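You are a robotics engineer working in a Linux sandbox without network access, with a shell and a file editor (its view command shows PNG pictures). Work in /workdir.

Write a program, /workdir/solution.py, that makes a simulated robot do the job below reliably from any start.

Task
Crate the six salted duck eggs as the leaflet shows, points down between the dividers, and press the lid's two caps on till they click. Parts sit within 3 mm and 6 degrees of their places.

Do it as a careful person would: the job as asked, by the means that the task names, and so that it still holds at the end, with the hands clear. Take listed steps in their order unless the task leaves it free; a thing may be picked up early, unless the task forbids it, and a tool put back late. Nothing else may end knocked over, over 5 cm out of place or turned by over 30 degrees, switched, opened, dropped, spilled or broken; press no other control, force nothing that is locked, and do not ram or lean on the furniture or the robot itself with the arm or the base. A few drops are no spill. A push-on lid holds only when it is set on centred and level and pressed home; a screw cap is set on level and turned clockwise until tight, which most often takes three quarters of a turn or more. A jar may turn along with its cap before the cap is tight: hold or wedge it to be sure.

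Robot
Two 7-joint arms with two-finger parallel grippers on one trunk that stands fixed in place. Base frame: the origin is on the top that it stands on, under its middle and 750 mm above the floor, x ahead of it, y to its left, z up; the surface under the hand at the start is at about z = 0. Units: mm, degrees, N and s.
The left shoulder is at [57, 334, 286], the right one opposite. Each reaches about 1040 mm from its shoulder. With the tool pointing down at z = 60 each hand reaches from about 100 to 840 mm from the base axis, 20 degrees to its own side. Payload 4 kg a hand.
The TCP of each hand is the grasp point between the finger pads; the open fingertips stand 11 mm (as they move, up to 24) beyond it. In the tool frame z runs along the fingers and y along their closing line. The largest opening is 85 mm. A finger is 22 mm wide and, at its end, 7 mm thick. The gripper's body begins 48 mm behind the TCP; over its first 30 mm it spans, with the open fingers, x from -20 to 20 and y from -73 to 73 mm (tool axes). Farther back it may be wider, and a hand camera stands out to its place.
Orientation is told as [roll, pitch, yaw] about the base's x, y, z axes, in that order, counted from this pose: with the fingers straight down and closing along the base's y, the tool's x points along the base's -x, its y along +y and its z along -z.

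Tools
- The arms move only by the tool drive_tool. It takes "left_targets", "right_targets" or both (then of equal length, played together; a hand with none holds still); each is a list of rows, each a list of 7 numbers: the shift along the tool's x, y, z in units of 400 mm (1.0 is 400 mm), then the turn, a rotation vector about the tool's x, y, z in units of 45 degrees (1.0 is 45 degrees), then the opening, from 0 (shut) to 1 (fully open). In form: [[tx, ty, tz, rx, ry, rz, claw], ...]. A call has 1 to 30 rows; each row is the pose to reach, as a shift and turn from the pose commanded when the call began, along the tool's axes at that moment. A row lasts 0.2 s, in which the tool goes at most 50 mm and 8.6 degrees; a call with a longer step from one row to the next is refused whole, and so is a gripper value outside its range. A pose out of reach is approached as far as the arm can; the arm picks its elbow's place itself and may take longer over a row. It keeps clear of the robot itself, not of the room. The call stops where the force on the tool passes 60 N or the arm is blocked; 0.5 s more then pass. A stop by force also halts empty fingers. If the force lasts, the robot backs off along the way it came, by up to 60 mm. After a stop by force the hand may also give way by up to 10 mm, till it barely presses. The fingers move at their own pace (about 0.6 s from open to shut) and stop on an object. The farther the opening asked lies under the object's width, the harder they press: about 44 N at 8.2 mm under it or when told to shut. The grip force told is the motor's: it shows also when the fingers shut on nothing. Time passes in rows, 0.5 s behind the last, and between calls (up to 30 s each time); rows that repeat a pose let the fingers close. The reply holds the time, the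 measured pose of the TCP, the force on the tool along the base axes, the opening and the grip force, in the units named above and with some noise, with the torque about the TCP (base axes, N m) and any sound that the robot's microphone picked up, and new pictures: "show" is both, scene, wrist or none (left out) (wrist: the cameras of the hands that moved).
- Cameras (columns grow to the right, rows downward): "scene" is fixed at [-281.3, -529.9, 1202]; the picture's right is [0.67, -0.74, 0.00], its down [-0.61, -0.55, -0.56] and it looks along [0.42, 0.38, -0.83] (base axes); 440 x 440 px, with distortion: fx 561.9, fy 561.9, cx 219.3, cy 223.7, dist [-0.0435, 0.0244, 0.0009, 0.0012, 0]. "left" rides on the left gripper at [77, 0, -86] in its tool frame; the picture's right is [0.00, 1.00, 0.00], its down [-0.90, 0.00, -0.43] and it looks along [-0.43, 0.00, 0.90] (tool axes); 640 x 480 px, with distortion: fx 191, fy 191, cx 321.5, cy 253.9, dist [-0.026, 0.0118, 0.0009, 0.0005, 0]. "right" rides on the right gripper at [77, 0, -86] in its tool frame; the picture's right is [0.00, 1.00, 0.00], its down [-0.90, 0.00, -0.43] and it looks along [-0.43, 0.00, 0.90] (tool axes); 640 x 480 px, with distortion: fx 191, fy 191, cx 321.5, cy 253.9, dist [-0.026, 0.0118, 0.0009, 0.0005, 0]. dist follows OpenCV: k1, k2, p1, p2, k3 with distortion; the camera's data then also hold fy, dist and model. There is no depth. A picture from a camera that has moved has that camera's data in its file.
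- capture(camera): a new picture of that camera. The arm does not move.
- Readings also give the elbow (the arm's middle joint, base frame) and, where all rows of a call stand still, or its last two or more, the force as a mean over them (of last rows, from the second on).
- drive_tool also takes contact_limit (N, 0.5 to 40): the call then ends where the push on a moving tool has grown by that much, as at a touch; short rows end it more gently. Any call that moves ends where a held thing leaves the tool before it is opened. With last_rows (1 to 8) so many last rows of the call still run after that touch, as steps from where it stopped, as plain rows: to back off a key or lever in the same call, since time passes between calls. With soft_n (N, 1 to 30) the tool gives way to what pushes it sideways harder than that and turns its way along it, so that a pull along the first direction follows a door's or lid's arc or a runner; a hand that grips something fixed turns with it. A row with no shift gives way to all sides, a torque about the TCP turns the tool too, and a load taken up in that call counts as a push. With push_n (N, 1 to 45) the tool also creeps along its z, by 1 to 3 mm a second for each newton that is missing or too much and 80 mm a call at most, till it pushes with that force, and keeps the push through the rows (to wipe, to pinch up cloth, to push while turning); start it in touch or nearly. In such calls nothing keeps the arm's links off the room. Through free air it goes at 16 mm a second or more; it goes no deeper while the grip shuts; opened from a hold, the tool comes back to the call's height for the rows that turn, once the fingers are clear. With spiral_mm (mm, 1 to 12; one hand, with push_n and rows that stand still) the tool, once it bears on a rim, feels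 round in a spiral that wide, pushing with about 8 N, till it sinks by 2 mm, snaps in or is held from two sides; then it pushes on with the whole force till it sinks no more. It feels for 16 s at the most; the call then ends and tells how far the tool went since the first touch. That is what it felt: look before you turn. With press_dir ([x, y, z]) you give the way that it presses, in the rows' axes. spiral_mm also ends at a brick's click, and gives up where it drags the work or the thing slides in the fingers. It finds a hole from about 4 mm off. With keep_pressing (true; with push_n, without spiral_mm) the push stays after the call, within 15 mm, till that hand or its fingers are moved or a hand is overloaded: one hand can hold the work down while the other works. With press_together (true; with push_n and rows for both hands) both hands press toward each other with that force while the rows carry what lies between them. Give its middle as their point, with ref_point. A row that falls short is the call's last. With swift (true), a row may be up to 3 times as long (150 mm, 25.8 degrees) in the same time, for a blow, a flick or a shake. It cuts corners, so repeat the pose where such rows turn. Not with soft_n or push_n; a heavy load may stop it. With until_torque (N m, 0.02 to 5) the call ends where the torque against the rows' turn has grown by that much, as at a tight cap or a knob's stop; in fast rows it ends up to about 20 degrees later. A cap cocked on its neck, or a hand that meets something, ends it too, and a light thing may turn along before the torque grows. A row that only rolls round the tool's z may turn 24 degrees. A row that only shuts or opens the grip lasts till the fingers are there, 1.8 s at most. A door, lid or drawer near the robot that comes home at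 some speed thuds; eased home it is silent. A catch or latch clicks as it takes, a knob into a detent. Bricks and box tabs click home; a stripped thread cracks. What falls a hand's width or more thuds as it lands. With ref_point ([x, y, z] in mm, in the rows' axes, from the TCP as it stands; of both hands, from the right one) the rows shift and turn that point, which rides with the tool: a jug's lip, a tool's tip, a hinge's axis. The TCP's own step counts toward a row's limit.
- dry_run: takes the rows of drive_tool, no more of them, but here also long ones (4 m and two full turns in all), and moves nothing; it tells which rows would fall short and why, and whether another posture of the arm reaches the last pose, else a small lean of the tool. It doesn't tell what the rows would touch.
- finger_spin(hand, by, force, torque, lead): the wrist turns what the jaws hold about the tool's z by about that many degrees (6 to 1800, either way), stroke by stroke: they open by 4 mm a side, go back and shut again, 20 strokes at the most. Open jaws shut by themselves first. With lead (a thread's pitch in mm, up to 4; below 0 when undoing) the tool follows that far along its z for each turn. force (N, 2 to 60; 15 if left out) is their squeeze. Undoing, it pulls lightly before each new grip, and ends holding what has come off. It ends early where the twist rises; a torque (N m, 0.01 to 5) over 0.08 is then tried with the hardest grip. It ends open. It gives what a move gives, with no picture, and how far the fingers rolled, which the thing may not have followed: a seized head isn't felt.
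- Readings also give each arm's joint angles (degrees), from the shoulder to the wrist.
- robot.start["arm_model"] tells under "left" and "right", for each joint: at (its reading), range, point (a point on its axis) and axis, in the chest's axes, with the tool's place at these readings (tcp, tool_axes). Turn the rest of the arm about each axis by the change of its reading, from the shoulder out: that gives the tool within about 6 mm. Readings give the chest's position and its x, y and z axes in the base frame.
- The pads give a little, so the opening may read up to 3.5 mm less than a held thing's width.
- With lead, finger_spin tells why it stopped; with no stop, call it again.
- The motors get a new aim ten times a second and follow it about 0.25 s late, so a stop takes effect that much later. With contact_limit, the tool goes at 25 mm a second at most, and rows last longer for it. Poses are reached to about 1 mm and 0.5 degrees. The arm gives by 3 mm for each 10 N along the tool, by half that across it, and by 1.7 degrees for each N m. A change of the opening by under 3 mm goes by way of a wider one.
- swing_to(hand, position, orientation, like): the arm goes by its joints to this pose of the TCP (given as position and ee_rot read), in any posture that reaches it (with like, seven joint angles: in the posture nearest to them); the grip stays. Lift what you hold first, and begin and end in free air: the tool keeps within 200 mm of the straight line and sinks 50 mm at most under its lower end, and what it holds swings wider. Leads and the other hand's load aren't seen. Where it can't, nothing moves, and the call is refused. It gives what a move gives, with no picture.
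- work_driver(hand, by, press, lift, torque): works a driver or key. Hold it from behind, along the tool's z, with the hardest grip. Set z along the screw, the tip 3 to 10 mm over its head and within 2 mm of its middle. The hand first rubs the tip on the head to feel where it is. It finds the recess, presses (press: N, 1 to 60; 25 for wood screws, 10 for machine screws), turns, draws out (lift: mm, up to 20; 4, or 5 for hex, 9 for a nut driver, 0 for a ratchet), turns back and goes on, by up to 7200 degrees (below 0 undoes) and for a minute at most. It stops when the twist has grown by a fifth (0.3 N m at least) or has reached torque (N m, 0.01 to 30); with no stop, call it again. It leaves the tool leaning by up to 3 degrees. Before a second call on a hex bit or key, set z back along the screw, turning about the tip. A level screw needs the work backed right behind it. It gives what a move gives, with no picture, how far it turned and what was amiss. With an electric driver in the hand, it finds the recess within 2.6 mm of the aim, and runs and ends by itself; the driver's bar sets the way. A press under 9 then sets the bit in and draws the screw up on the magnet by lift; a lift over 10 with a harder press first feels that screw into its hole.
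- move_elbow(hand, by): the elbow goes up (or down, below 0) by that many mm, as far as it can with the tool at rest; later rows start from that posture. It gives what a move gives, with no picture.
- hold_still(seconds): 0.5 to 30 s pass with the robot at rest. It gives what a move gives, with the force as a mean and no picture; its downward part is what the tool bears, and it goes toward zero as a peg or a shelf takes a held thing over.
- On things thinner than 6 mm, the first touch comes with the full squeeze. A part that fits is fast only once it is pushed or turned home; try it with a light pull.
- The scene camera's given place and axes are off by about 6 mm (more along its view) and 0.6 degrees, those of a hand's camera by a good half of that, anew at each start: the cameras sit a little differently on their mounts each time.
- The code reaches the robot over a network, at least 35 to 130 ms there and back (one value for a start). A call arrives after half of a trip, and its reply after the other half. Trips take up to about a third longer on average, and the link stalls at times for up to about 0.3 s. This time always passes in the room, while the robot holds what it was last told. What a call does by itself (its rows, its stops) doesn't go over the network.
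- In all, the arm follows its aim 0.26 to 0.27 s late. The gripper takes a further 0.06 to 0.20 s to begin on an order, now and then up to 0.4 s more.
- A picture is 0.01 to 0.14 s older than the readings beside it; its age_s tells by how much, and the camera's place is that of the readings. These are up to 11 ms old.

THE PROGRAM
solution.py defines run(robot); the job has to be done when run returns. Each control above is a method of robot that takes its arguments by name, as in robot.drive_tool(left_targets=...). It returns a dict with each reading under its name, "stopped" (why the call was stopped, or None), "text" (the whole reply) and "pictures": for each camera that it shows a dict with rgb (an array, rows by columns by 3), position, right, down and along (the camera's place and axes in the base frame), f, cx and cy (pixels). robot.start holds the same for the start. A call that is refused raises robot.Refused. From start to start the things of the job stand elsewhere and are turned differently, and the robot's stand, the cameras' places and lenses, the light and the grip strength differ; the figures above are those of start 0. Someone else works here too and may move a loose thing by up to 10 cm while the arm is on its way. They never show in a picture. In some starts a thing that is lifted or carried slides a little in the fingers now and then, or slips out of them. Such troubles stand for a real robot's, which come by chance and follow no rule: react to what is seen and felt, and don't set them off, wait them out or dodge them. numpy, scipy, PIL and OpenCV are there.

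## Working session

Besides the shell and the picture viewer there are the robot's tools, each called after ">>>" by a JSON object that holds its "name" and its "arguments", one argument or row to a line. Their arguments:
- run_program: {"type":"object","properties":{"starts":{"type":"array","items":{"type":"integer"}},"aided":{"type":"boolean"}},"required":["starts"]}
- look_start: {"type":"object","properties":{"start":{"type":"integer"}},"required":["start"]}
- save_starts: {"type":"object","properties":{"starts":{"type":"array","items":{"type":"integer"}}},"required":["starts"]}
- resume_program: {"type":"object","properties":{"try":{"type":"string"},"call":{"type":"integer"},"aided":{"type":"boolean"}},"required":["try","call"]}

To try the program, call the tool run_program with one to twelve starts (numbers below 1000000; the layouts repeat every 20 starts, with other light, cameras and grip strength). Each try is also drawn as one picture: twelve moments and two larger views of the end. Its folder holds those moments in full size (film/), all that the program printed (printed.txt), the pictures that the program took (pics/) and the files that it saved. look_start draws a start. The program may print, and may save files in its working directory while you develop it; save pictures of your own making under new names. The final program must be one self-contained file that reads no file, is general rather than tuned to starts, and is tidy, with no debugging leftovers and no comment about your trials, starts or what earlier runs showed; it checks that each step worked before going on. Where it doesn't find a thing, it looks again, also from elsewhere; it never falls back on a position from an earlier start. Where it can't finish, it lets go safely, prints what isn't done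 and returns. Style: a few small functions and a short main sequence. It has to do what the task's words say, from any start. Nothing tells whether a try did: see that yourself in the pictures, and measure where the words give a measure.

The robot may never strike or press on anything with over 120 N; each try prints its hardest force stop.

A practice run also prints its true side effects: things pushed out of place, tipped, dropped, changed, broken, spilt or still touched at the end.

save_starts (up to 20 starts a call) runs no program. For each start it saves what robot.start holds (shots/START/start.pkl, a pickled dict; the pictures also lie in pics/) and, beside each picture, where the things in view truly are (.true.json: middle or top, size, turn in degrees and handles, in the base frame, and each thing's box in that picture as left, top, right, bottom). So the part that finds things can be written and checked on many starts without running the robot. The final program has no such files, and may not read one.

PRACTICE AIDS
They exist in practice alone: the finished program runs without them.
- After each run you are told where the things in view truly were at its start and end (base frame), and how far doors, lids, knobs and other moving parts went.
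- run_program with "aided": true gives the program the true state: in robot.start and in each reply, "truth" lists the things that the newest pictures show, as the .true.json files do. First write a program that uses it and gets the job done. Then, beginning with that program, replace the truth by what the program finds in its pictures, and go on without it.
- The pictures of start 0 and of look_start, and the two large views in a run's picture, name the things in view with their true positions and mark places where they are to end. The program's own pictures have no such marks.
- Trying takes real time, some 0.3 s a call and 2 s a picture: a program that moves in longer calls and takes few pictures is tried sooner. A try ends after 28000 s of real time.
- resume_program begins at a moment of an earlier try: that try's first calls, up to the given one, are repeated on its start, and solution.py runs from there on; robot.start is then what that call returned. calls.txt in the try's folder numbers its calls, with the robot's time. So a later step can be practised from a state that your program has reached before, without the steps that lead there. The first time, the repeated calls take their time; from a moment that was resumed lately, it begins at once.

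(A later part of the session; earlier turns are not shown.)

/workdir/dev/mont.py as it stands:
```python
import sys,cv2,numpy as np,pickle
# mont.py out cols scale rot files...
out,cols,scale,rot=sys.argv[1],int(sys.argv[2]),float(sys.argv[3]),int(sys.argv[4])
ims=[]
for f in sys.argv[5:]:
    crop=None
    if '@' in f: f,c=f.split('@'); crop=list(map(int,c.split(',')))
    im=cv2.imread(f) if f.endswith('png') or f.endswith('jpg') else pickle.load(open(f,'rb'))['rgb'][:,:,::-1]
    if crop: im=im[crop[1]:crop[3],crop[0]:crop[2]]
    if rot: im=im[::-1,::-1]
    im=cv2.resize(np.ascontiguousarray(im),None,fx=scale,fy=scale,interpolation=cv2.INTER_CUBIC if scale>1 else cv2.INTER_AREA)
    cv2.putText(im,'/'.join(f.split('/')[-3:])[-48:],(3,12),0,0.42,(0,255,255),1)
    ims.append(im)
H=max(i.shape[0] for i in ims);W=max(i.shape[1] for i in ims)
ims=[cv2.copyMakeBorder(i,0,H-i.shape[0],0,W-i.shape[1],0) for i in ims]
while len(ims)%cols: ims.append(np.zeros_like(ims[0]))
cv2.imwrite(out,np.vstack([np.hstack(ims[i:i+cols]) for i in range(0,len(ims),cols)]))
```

View /workdir/pics/a.png

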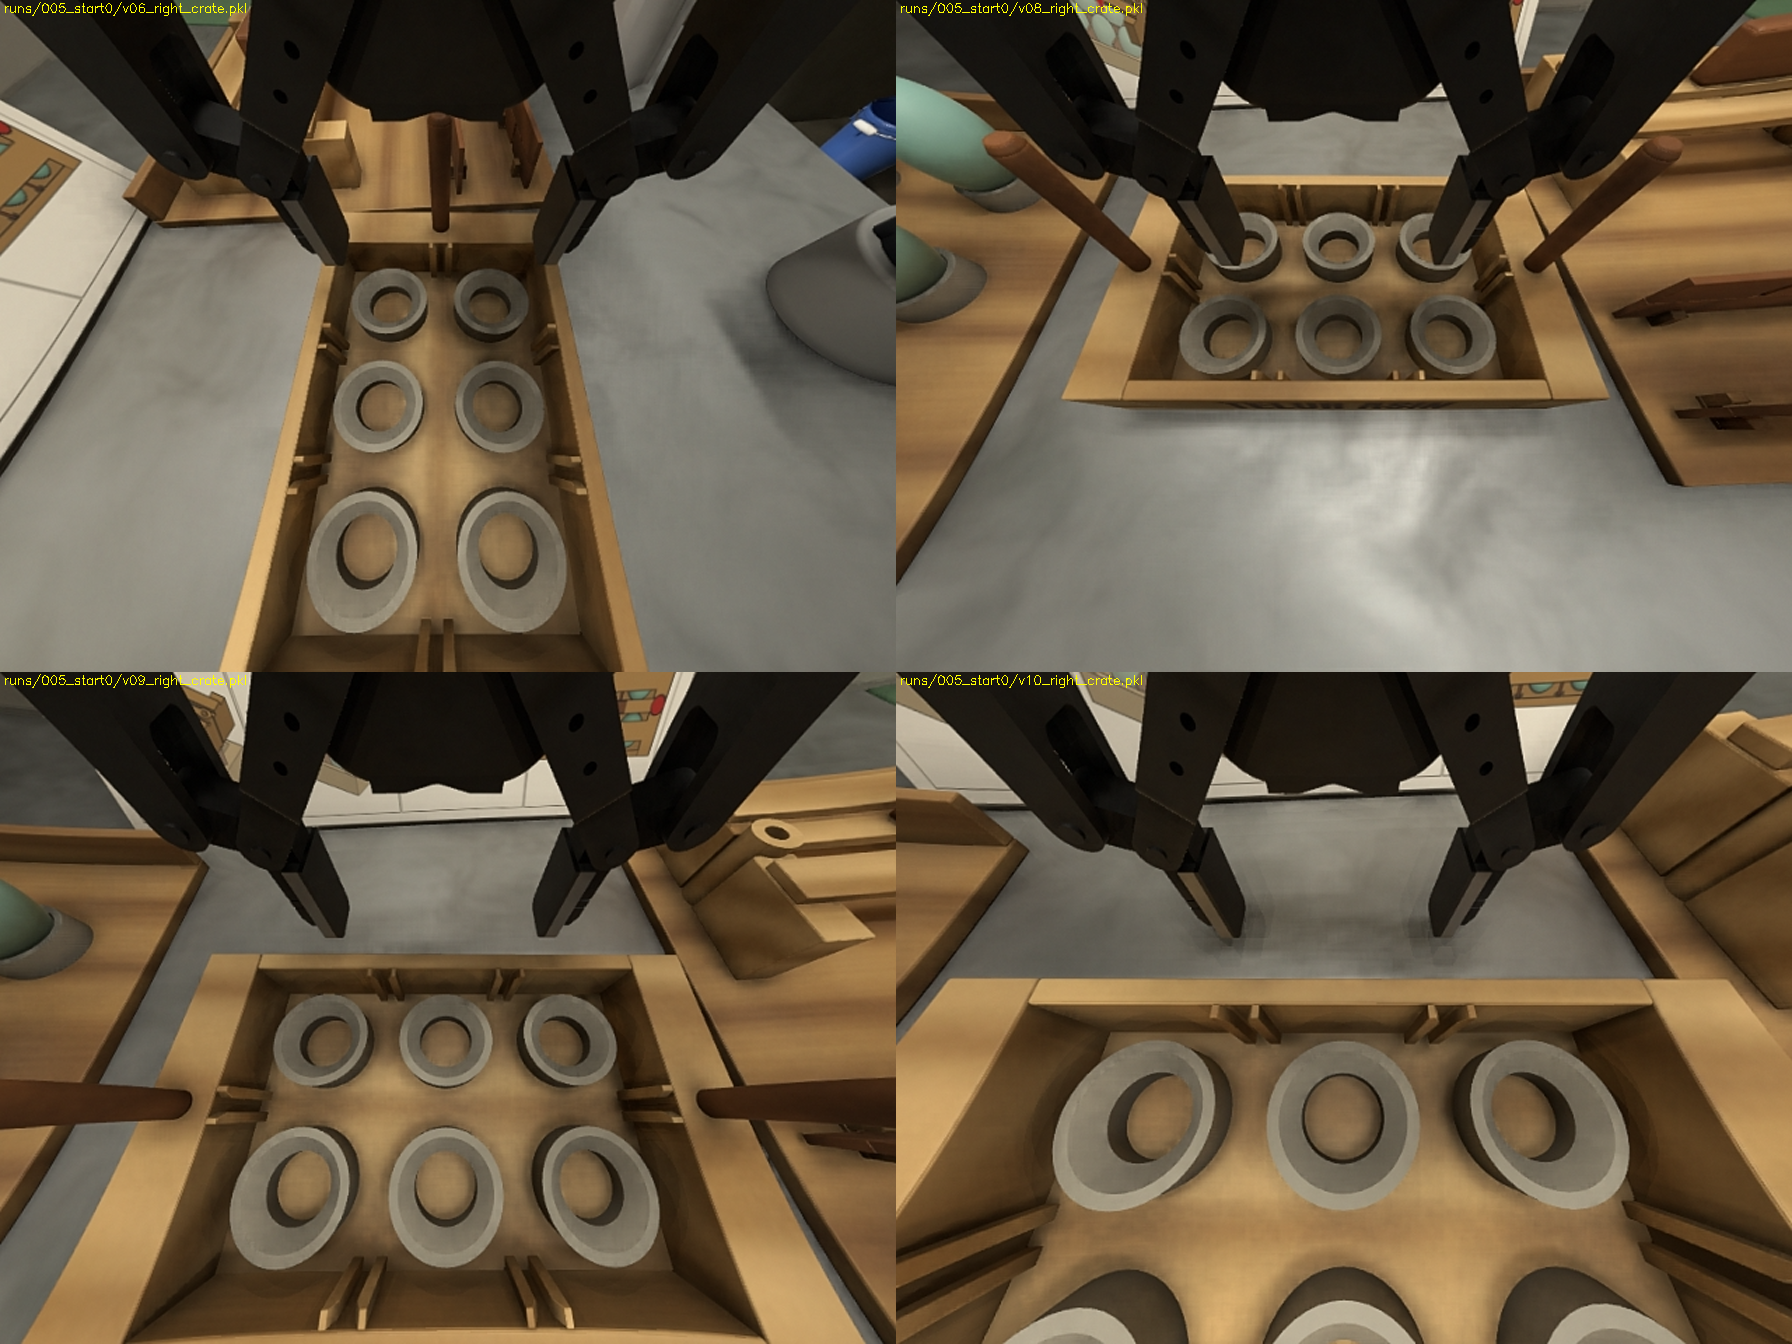

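View /workdir/pics/b.png

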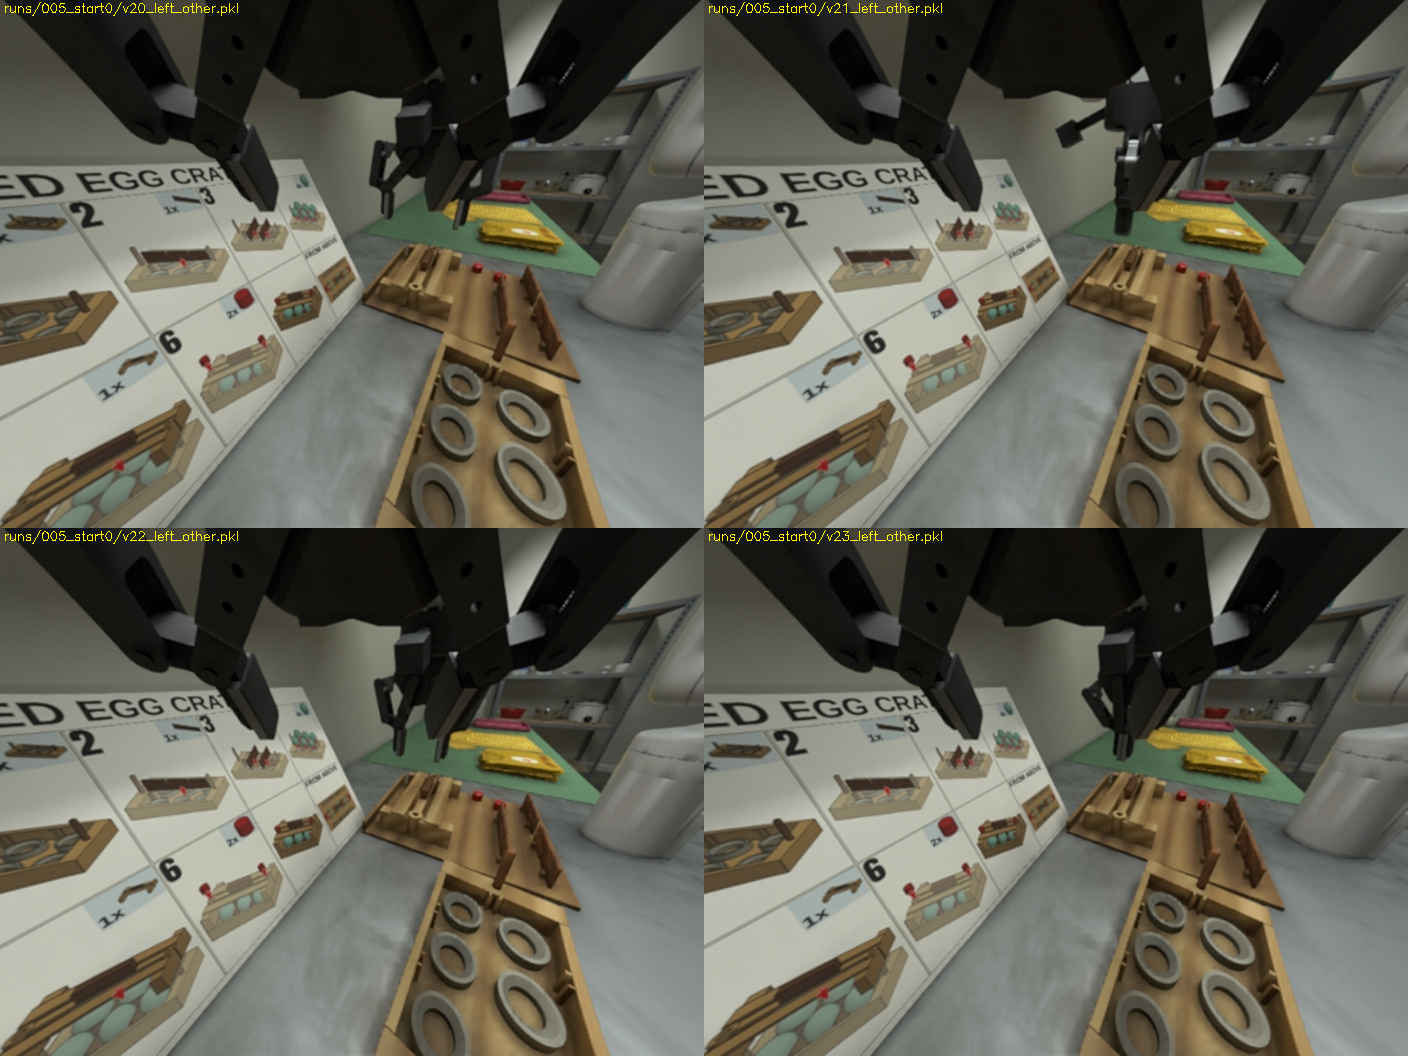

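```bash
cd /workdir; R=runs/005_start0; grep SWING $R/printed.txt; python3 -c "
import pickle,numpy as np
for i in (0,1,2,3,5,12):
    d=pickle.load(open(f'shots/{i}/start.pkl','rb'))
    for h in ('left','right'):
        m=d['arm_model'][h]; print(i,h,m['at'],m['axis'][0],m['axis'][6],m['point'][:2],m['range'][3])
"; python3 dev/mont.py pics/a.png 4 1 0 $R/film/0[0-3]*; ls $R/film
```

```text
SWING t: 5.0 | left_position: [419.9, 419.8, 259.8] | left_ee_rot: [0.0, -0.1, 0.1] | left_contact_force: [0.5, 0.1, 1.4] | left_torque: [-0.03, -0.02, 0.04] | left_finger_gap: 85.3 | left_finger_force: 0.0 | left_joint angles: [-67.0, 33.8, -82.4, 101.1, 34.6, 76.5, 156.9] | left_elbow: [140.6, 547.5, 641.5] | right_position: [393.7, -309.6, 343.6] | right_ee_rot: [1.0, -2.3, -4.4] | right_contact_force: [0.0, -0.6, -0.3] | right_torque: [-0.03, 0.02, -0.03] | right_finger_gap: 85.1 | right_finger_force: 0.2 | right_joint angles: [118.5, -41.2, 66.2, 99.6, 38.8, 95.8, 122.8] | right_elbow: [198.0, -561.8, 607.9] | the right forearm leant on something, up to 32 N | chest position: [0.0, 0.2, 285.7] | chest axes: [[1.0, 0.0, 0.0], [0.0, 1.0, 0.0], [0.0, 0.0, 1.0]] | stops so far: 1 | stopped (right hand): the arm was blocked; the commanded pose is now the measured one
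0 left [-33.35, 36.24, -72.16, 92.0, 35.16, 77.85, 136.65] [0.0, 0.0, -1.0] [0.0012, -0.0006, -1.0] [[60.0, 330.0, -128.3], [57.0, 334.5, 0.0]] [2.0, 145.0]
0 right [149.06, -46.03, 86.65, 80.58, 46.67, 98.86, 125.42] [0.0, 0.0, 1.0] [-0.0009, -0.0008, 1.0] [[60.0, -330.0, -128.3], [62.8, -325.4, 0.0]] [2.0, 145.0]
1 left [0.32, 33.6, -35.3, 81.48, 19.75, 71.13, 142.51] [0.0, 0.0, -1.0] [0.0001, 0.0, -1.0] [[60.0, 330.0, -128.3], [60.0, 335.4, 0.0]] [2.0, 145.0]
1 right [-42.24, 36.2, -83.88, 89.0, 36.02, 87.15, 137.76] [0.0, 0.0, 1.0] [-0.0007, -0.0004, 1.0] [[60.0, -330.0, -128.3], [56.4, -334.0, 0.0]] [2.0, 145.0]
2 left [11.52, 7.7, -26.69, 89.32, 3.47, 83.81, 141.62] [0.0, 0.0, -1.0] [-0.0001, 0.0, -1.0] [[60.0, 330.0, -128.3], [61.1, 335.3, 0.0]] [2.0, 145.0]
2 right [-42.8, 18.62, -76.26, 96.16, 18.39, 79.74, 143.89] [0.0, 0.0, 1.0] [-0.0011, -0.0003, 1.0] [[60.0, -330.0, -128.3], [56.3, -333.9, 0.0]] [2.0, 145.0]
3 left [36.22, 31.58, 65.14, 87.83, -28.95, 79.1, -148.79] [0.0, 0.0, -1.0] [0.0015, 0.0004, -1.0] [[60.0, 330.0, -128.3], [63.2, 334.3, 0.0]] [2.0, 145.0]
3 right [13.25, 9.65, -26.91, 90.95, 4.43, 80.45, 139.41] [0.0, 0.0, 1.0] [-0.0003, 0.0001, 1.0] [[60.0, -330.0, -128.3], [61.2, -335.2, 0.0]] [2.0, 145.0]
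5 left [129.12, -49.43, 80.69, 81.43, 50.21, 102.54, 141.31] [0.0, 0.0, -1.0] [0.0012, -0.0006, -1.0] [[60.0, 330.0, -128.3], [64.2, 326.6, 0.0]] [2.0, 145.0]
5 right [46.49, 21.72, 0.26, 83.43, -0.11, 74.84, 133.8] [0.0, 0.0, 1.0] [0.0, -0.0002, 1.0] [[60.0, -330.0, -128.3], [63.9, -333.7, 0.0]] [2.0, 145.0]
12 left [26.78, 13.11, -15.8, 88.13, 3.6, 79.27, 137.12] [0.0, 0.0, -1.0] [-0.0001, -0.0001, -1.0] [[60.0, 330.0, -128.3], [62.4, 334.8, 0.0]] [2.0, 145.0]
12 right [39.06, 29.63, 64.11, 91.34, -27.29, 76.27, -151.24] [0.0, 0.0, 1.0] [-0.0016, -0.0001, 1.0] [[60.0, -330.0, -128.3], [63.4, -334.2, 0.0]] [2.0, 145.0]
00_0s.png
01_9s.png
02_22s.png
03_27s.png
04_41s.png
05_46s.png
06_56s.png
07_62s.png
08_74s.png
09_82s.png
10_94s.png
11_96s.png
```

View /workdir/pics/a.png

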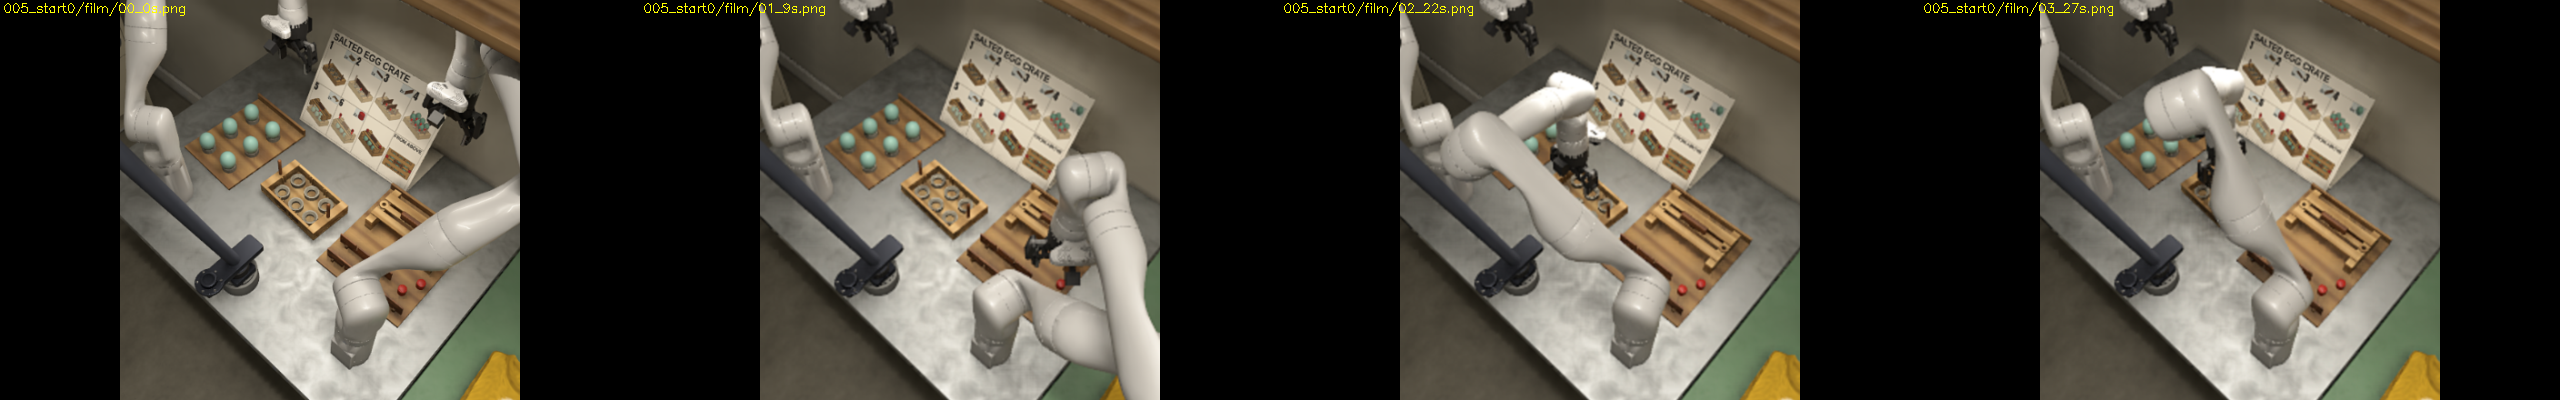

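```bash
cd /workdir; cat > dev/geo.py <<'EOF'
import numpy as np,cv2,pickle,json,glob
from scipy.spatial.transform import Rotation as Rot
def K(p): return np.array([[p['f'],0,p['cx']],[0,p['fy'],p['cy']],[0,0,1.]])
def axes(p):
    return Rot.from_matrix(np.array([p['right'],p['down'],p['along']]).T).as_matrix()
def cam(p,m=None):
    R=axes(p);c=np.array(p['position'],float)
    if m is not None: c=c+R@m[:3]; R=R@Rot.from_rotvec(m[3:6],degrees=True).as_matrix()
    return c,R
def proj(p,X,m=None):
    c,R=cam(p,m); Y=(np.atleast_2d(X)-c)@R
    return cv2.projectPoints(Y.astype(float),np.zeros(3),np.zeros(3),K(p),np.array(p['dist'],float))[0][:,0]
def ray(p,uv,m=None):
    c,R=cam(p,m)
    n=cv2.undistortPointsIter(np.array(uv,float).reshape(-1,1,2),K(p),np.array(p['dist'],float),None,None,(3,100,1e-10))[:,0]
    d=np.c_[n,np.ones(len(n))]@R.T
    return c,d/np.linalg.norm(d,axis=1)[:,None]
def load(f): return pickle.load(open(glob.glob(f)[0],'rb'))
EOF
python3 - <<'EOF'
import sys; sys.path.insert(0,'dev')
from geo import *
for i in range(20):
    p=load(f'shots/{i}/start.pkl')['pictures']['scene']; print(i,p['position'],p['f'])
EOF
python3 dev/mont.py pics/a.png 2 2 0 shots/{8,10,0,16}/pics/000_scene.png@0,0,440,260
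```

```text
0 [-281.3 -529.9 1202. ] 561.9
1 [  42.6  207.8 1040.8] 358.7
2 [-389.3 -698.5 1024.2] 561.9
3 [-544.1 1283.   989.3] 561.9
4 [-264.   966.8  820.7] 555.6
5 [-172.9  788.1 1152.2] 561.9
6 [-465.8 -715.9  998.3] 561.9
7 [  -4.3  -65.5 1047.3] 396.1
8 [-959.1 1318.9 1355.2] 561.9
9 [-262.7 -849.4 1003.8] 561.9
10 [ -799.9 -1078.3  1028. ] 561.9
11 [  10.   268.6 1024.1] 371.8
12 [-127.9  331.3  889.9] 420.9
13 [-100.2 -173.5 1028.6] 383.1
14 [  71.3   99.2 1084.4] 367.5
15 [163.5 683.9 801.2] 424.3
16 [ -96.8  -43.3 1413.4] 561.9
17 [ -49.8 -403.1  888.8] 396.3
18 [ 122.6 -223.6 1066.7] 437.3
19 [-283.4 -588.2  638.1] 444.6
```

View /workdir/pics/a.png

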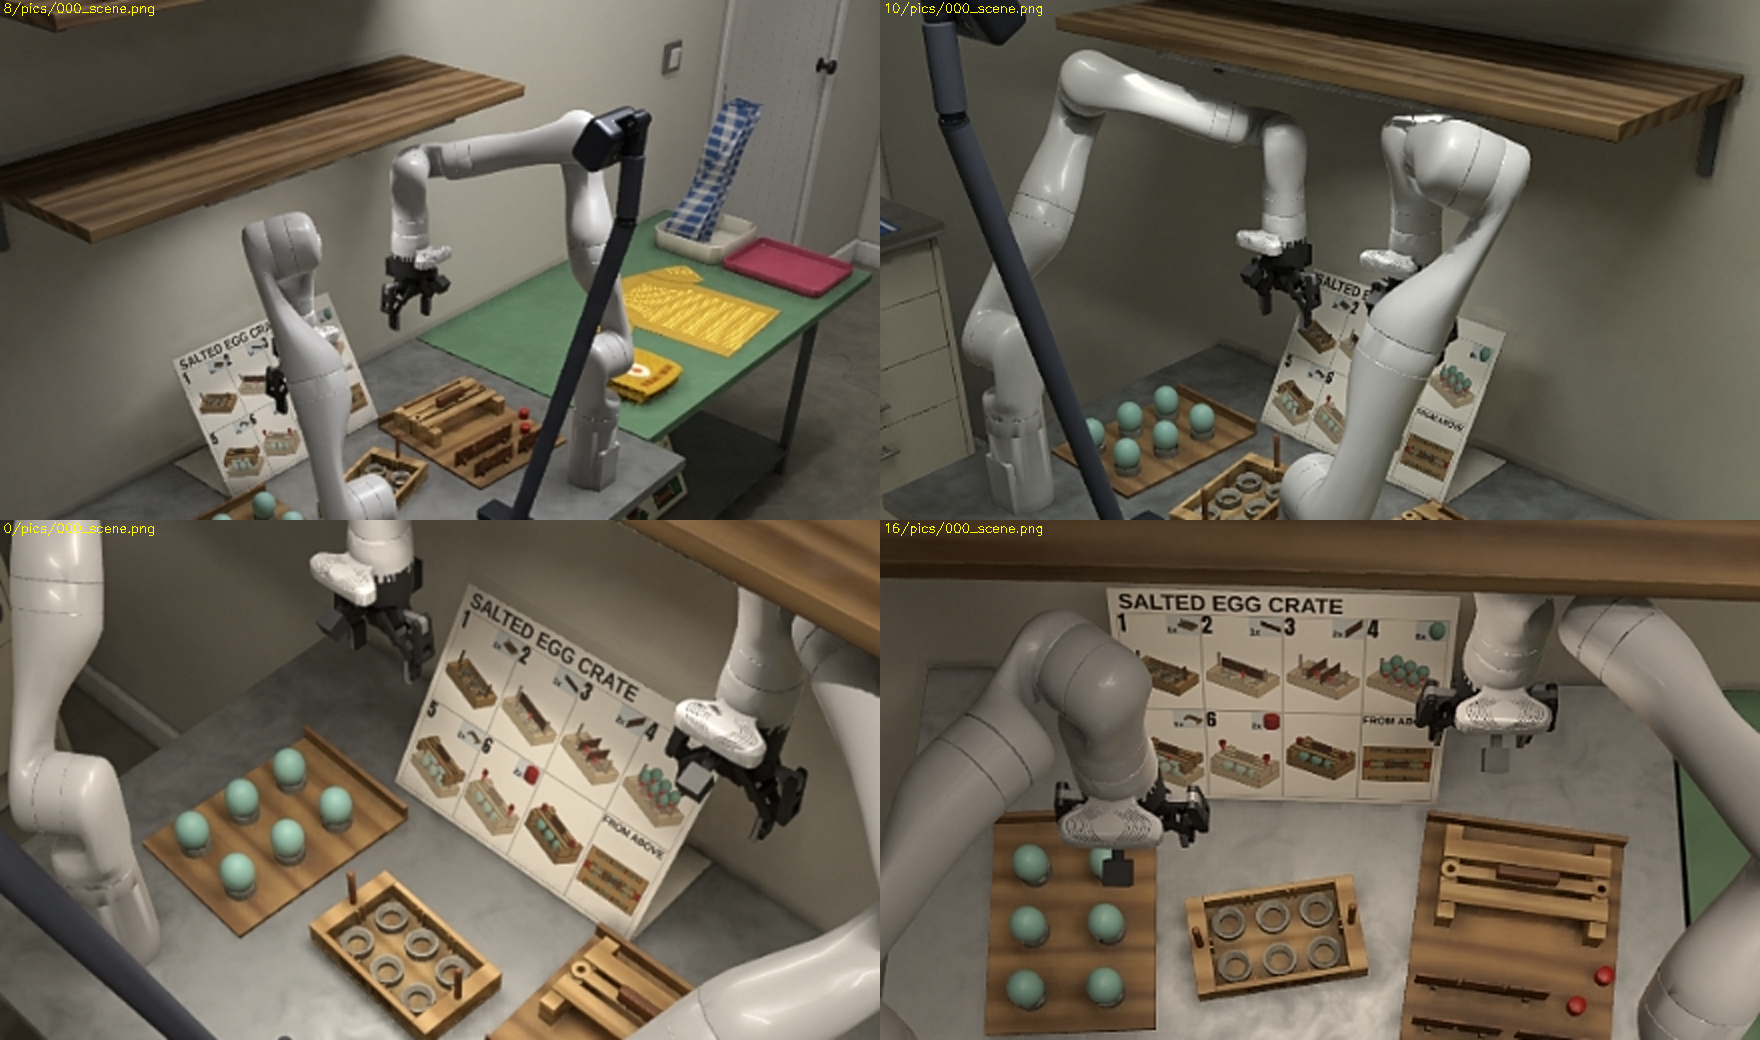

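```bash
cd /workdir; python3 - <<'EOF'
import sys; sys.path.insert(0,'dev')
from geo import *
# lower front edge of the shelf
for i,uv in ((8,[(46,121),(262,48)]),(10,[(88,13),(370,71)]),(0,[(316,0),(439,63)]),(16,[(0,28),(439,40)])):
    p=load(f'shots/{i}/start.pkl')['pictures']['scene']; c,d=ray(p,uv)
    for z in (700,720,750): print(i,z,np.round(c+d*((z-c[2])/d[:,2])[:,None]).tolist())
EOF
```

```text
8 700 [[411.0, 521.0, 700.0], [375.0, -451.0, 700.0]]
8 720 [[369.0, 545.0, 720.0], [334.0, -397.0, 720.0]]
8 750 [[307.0, 582.0, 750.0], [273.0, -316.0, 750.0]]
10 700 [[297.0, 444.0, 700.0], [290.0, -536.0, 700.0]]
10 720 [[230.0, 351.0, 720.0], [223.0, -569.0, 720.0]]
10 750 [[130.0, 212.0, 750.0], [123.0, -618.0, 750.0]]
0 700 [[374.0, -134.0, 700.0], [371.0, -343.0, 700.0]]
0 720 [[347.0, -149.0, 720.0], [345.0, -351.0, 720.0]]
0 750 [[308.0, -173.0, 750.0], [306.0, -362.0, 750.0]]
16 700 [[399.0, 294.0, 700.0], [393.0, -354.0, 700.0]]
16 720 [[385.0, 284.0, 720.0], [379.0, -346.0, 720.0]]
16 750 [[364.0, 270.0, 750.0], [358.0, -333.0, 750.0]]
```

```bash
cd /workdir; cat > dev/ba.py <<'EOF'
import sys; sys.path.insert(0,'dev')
from geo import *
from scipy.optimize import least_squares
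def ortho(p,m,O,U,V,w,h,s):
    g=np.mgrid[0:h,0:w]; X=np.array(O,float)+g[1].reshape(-1,1)*np.array(U)/s+g[0].reshape(-1,1)*np.array(V)/s
    c,R=cam(p,m); Y=(X-c)@R; z=np.maximum(Y[:,2],1); x=Y[:,0]/z;y=Y[:,1]/z;r=x*x+y*y;k1,k2,p1,p2,_=p['dist']
    f=1+k1*r+k2*r*r; u=p['f']*(x*f+2*p1*x*y+p2*(r+2*x*x))+p['cx']; v=p['fy']*(y*f+p1*(r+2*y*y)+2*p2*x*y)+p['cy']
    u=np.clip(u,-9,2000).reshape(h,w).astype('f4');v=np.clip(v,-9,2000).reshape(h,w).astype('f4')
    return cv2.remap(p['rgb'][:,:,::-1],u,v,cv2.INTER_CUBIC),u,v
if __name__=='__main__':
    hand=sys.argv[1]
    fs=sorted(glob.glob(f'runs/005_start0/v*{hand}*')+glob.glob(f'runs/004_start0/v[12]*{hand}*'))
    P=[load(f) for f in fs]
    sift=cv2.SIFT_create(contrastThreshold=0.015)
    F=[]
    for p in P:
        im,u,v=ortho(p,None,[520,500,30],[0,-1,0],[-1,0,0],1080,480,1.2)
        mask=((u>4)&(u<635)&(v>4)&(v<280)).astype('u1')*255
        k,d=sift.detectAndCompute(im,mask)
        xy=np.array([a.pt for a in k],'f4')
        F.append((xy,np.c_[cv2.remap(u,xy[None,:,0],xy[None,:,1],1)[0],cv2.remap(v,xy[None,:,0],xy[None,:,1],1)[0]],d))
    M=[]
    for i in range(len(P)):
        for j in range(i):
            if np.linalg.norm(P[i]['position']-P[j]['position'])<15: continue
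            mm=[a for a,b in cv2.BFMatcher().knnMatch(F[i][2],F[j][2],k=2) if a.distance<0.7*b.distance and np.linalg.norm(F[i][0][a.queryIdx]-F[j][0][a.trainIdx])<40]
            if len(mm)>5:
                ua=F[i][1][[a.queryIdx for a in mm]];ub=F[j][1][[a.trainIdx for a in mm]]
                M.append((i,j,ua,ub))
    def res(m):
        o=[]
        for i,j,a,b in M:
            pi=dict(P[i]);pj=dict(P[j])
            if len(m)>6:
                for q in (pi,pj): q['f']+=m[6];q['fy']+=m[6];q['cx']+=m[7];q['cy']+=m[8]
            c1,d1=ray(pi,a,m);c2,d2=ray(pj,b,m); t=(c2-c1)/np.linalg.norm(c2-c1)
            n1=np.cross(t,d1);n2=np.cross(t,d2)
            o.append(191*np.sum(n1*d2,1)/np.sqrt((n1**2).sum(1)+(n2**2).sum(1)))
        return np.concatenate(o)
    m=np.zeros(6)
    for s in (2,0.5,0.25): m=least_squares(res,m,loss='cauchy',f_scale=s,diff_step=None).x
    print(m.round(3),len(res(m)),np.median(abs(res(m))),np.median(abs(res(m*0))))
    m=least_squares(res,np.r_[m,0,0,0],loss='cauchy',f_scale=.25).x
    print(m.round(3),np.median(abs(res(m))))
EOF
time python3 dev/ba.py right; python3 dev/ba.py left
```

```text
[-1.723 -2.122 -0.361  0.105 -0.049  0.122] 907 0.35430507872623995 0.8061836619089292
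[-1.889 -1.801 -1.593 -0.025 -0.106  0.097  1.26  -0.525  0.647] 0.3568144186117044
[ -1.975 -10.411   5.175  -1.02    0.926  -0.298] 548 0.22603554829571842 0.7209303317731433
[-0.78  -6.033 -0.276 -0.772  0.274 -0.167  5.39  -1.185  2.944] 0.19955300896372152
real	0m10.990s
user	0m13.736s
sys	0m0.477s
```

```bash
cd /workdir; python3 dev/mont.py pics/a.png 1 2.6 0 runs/005_start0/v09*@0,0,640,300 runs/005_start0/v08*@0,150,640,400
```

```text
Traceback (most recent call last):
  File "/workdir/dev/mont.py", line 8, in <module>
    im=cv2.imread(f) if f.endswith('png') or f.endswith('jpg') else pickle.load(open(f,'rb'))['rgb'][:,:,::-1]
                                                                                ~~~~^^^^^^^^
FileNotFoundError: [Errno 2] No such file or directory: 'runs/005_start0/v09*'
```

View /workdir/pics/a.png

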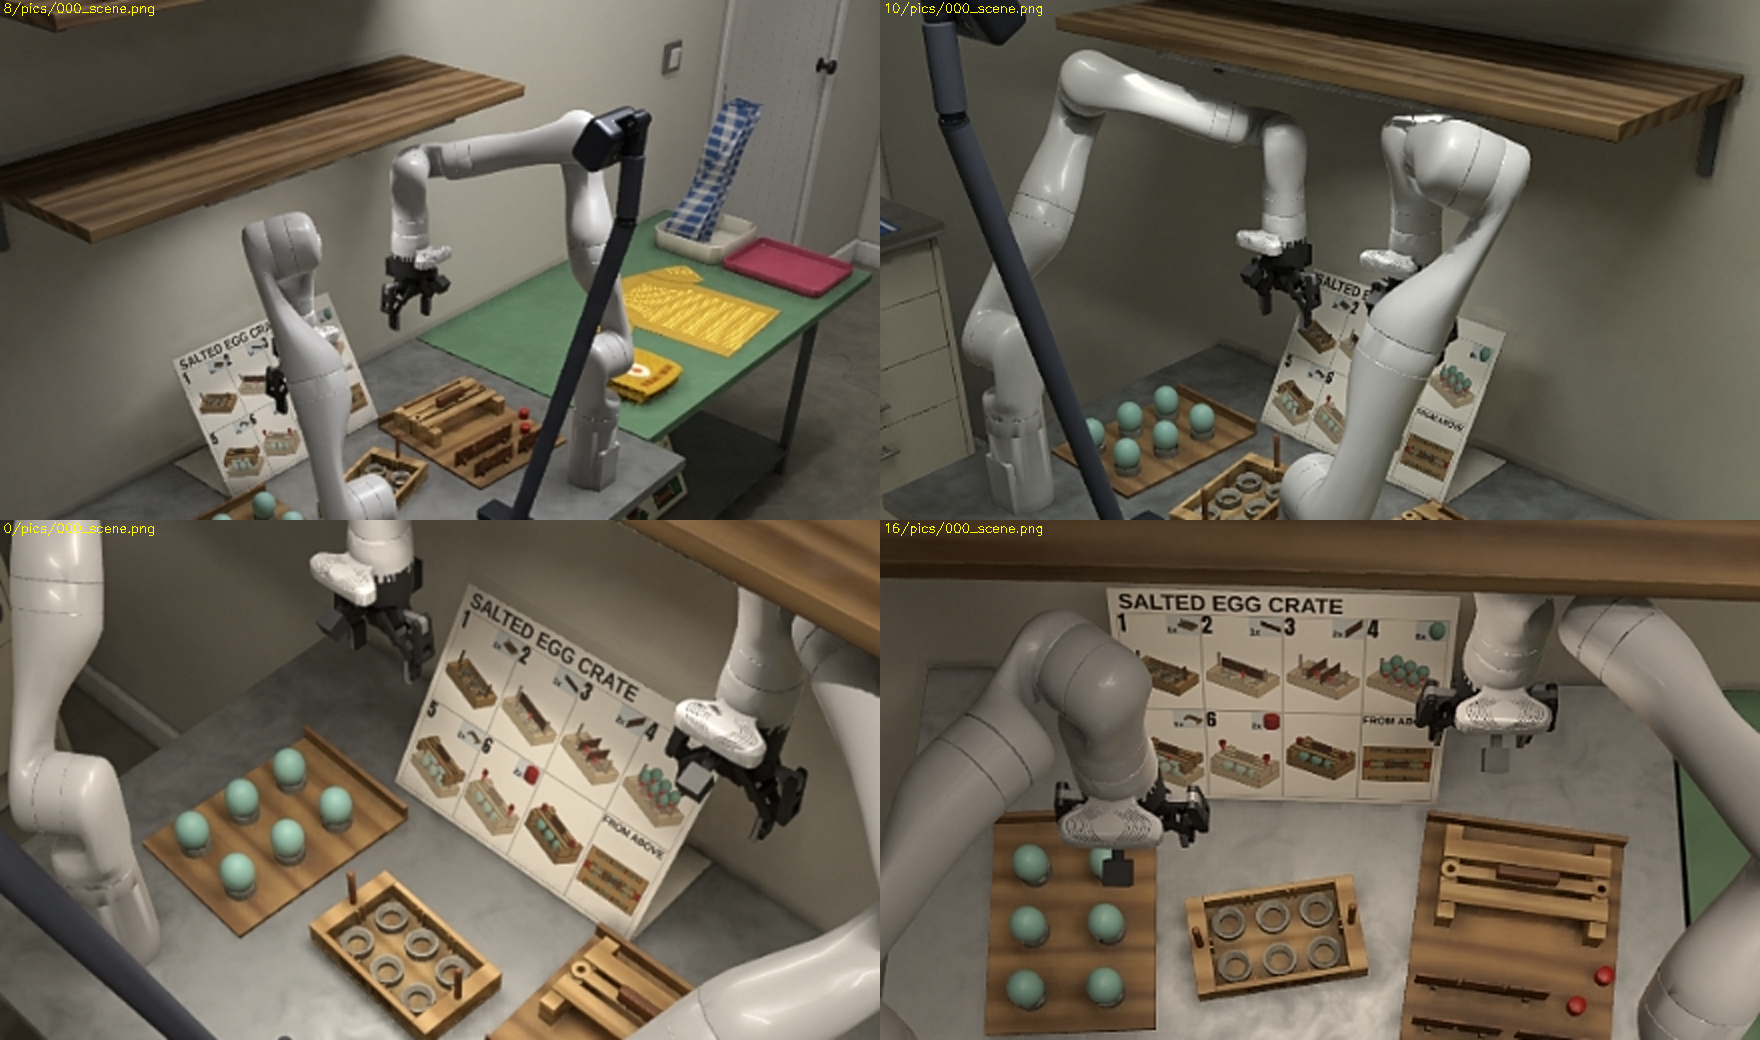

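```bash
cd /workdir; sed -i 's/^    im=cv2.imread/    import glob; f=sorted(glob.glob(f))[0]\n    im=cv2.imread/' dev/mont.py; cat > dev/tri.py <<'EOF'
import sys; sys.path.insert(0,'dev')
from geo import *
m=np.array([-1.723,-2.122,-0.361,0.105,-0.049,0.122])
def tri(*obs):
    A=np.zeros((3,3));b=np.zeros(3)
    for f,(x,y) in obs:
        p=load(f); c,d=ray(p,[[639-((x%896+.5)/1.4-.5),479-((y%672+.5)/1.4-.5)]],m); d=d[0]
        Q=np.eye(3)-np.outer(d,d);A+=Q;b+=Q@c
    return np.linalg.solve(A,b)
def loc(X,c,yaw): return (Rot.from_euler('z',-yaw,degrees=True).apply(X-np.array(c))).round(1)
a,b,c,d=[f'runs/005_start0/v{i:02d}*' for i in (6,8,9,10)]
for n,o in dict(corner=[(c,(211,955)),(d,(949,979))],corner2=[(c,(678,955)),(d,(1729,980))],inner=[(c,(259,968)),(d,(1029,1004))],floor=[(c,(289,994)),(d,(1110,1032))],
   ringL=[(b,(1303,243)),(c,(399,1040)),(d,(1267,1125))],ringR=[(b,(1375,243)),(c,(492,1040)),(d,(1419,1125))],ring3=[(c,(570,1039)),(d,(1550,1120))],postbase=[(b,(1140,262)),(a,(441,226))],
   rib=[(c,(369,971)),(d,(1215,1009))],rib2=[(c,(394,971)),(d,(1254,1009))]).items():
    print(n,loc(tri(*o),[281,41,0],-94))
a,b,c=[f'runs/003_start0/v{i:02d}*' for i in (12,13,14)]
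for n,o in dict(blockcorner=[(b,(1108,515)),(c,(208,1114))],blockin=[(b,(1153,515)),(c,(256,1114))],slat=[(b,(1116,464)),(c,(230,1068))],slat2=[(b,(1131,409)),(c,(262,1028))],hole=[(b,(1161,374)),(c,(287,1005))],handle=[(b,(1257,358)),(c,(372,976))]).items():
    print(n,loc(tri(*o),[400,-245,8],-90))
EOF
python3 dev/tri.py; python3 dev/mont.py pics/a.png 2 2.2 1 'runs/005_start0/v12*@120,0,520,330' 'runs/005_start0/v18*@120,0,520,330' 'runs/005_start0/v19*@120,0,520,330' 'runs/005_start0/v09*@0,150,400,480' 
```

```text
corner [-108.9   65.6   40.5]
corner2 [112.9  64.6  39.6]
inner [-83.6  57.9  41.1]
floor [-86.4  58.7  10.1]
ringL [-20.4  28.2  23.9]
ringR [22.7 27.8 23.9]
ring3 [59.  28.1 25.5]
postbase [-13.  -29.8 133.7]
rib [-33.6  56.6  40.1]
rib2 [-22.   55.6  42.3]
blockcorner [-106.8  -64.8   40.8]
blockin [-85.6 -64.8  40.6]
slat [-107.   -43.9   45.4]
slat2 [-104.5  -18.9   47.5]
hole [-96.2  -1.   47.4]
handle [-39.8   2.5  66.8]
```

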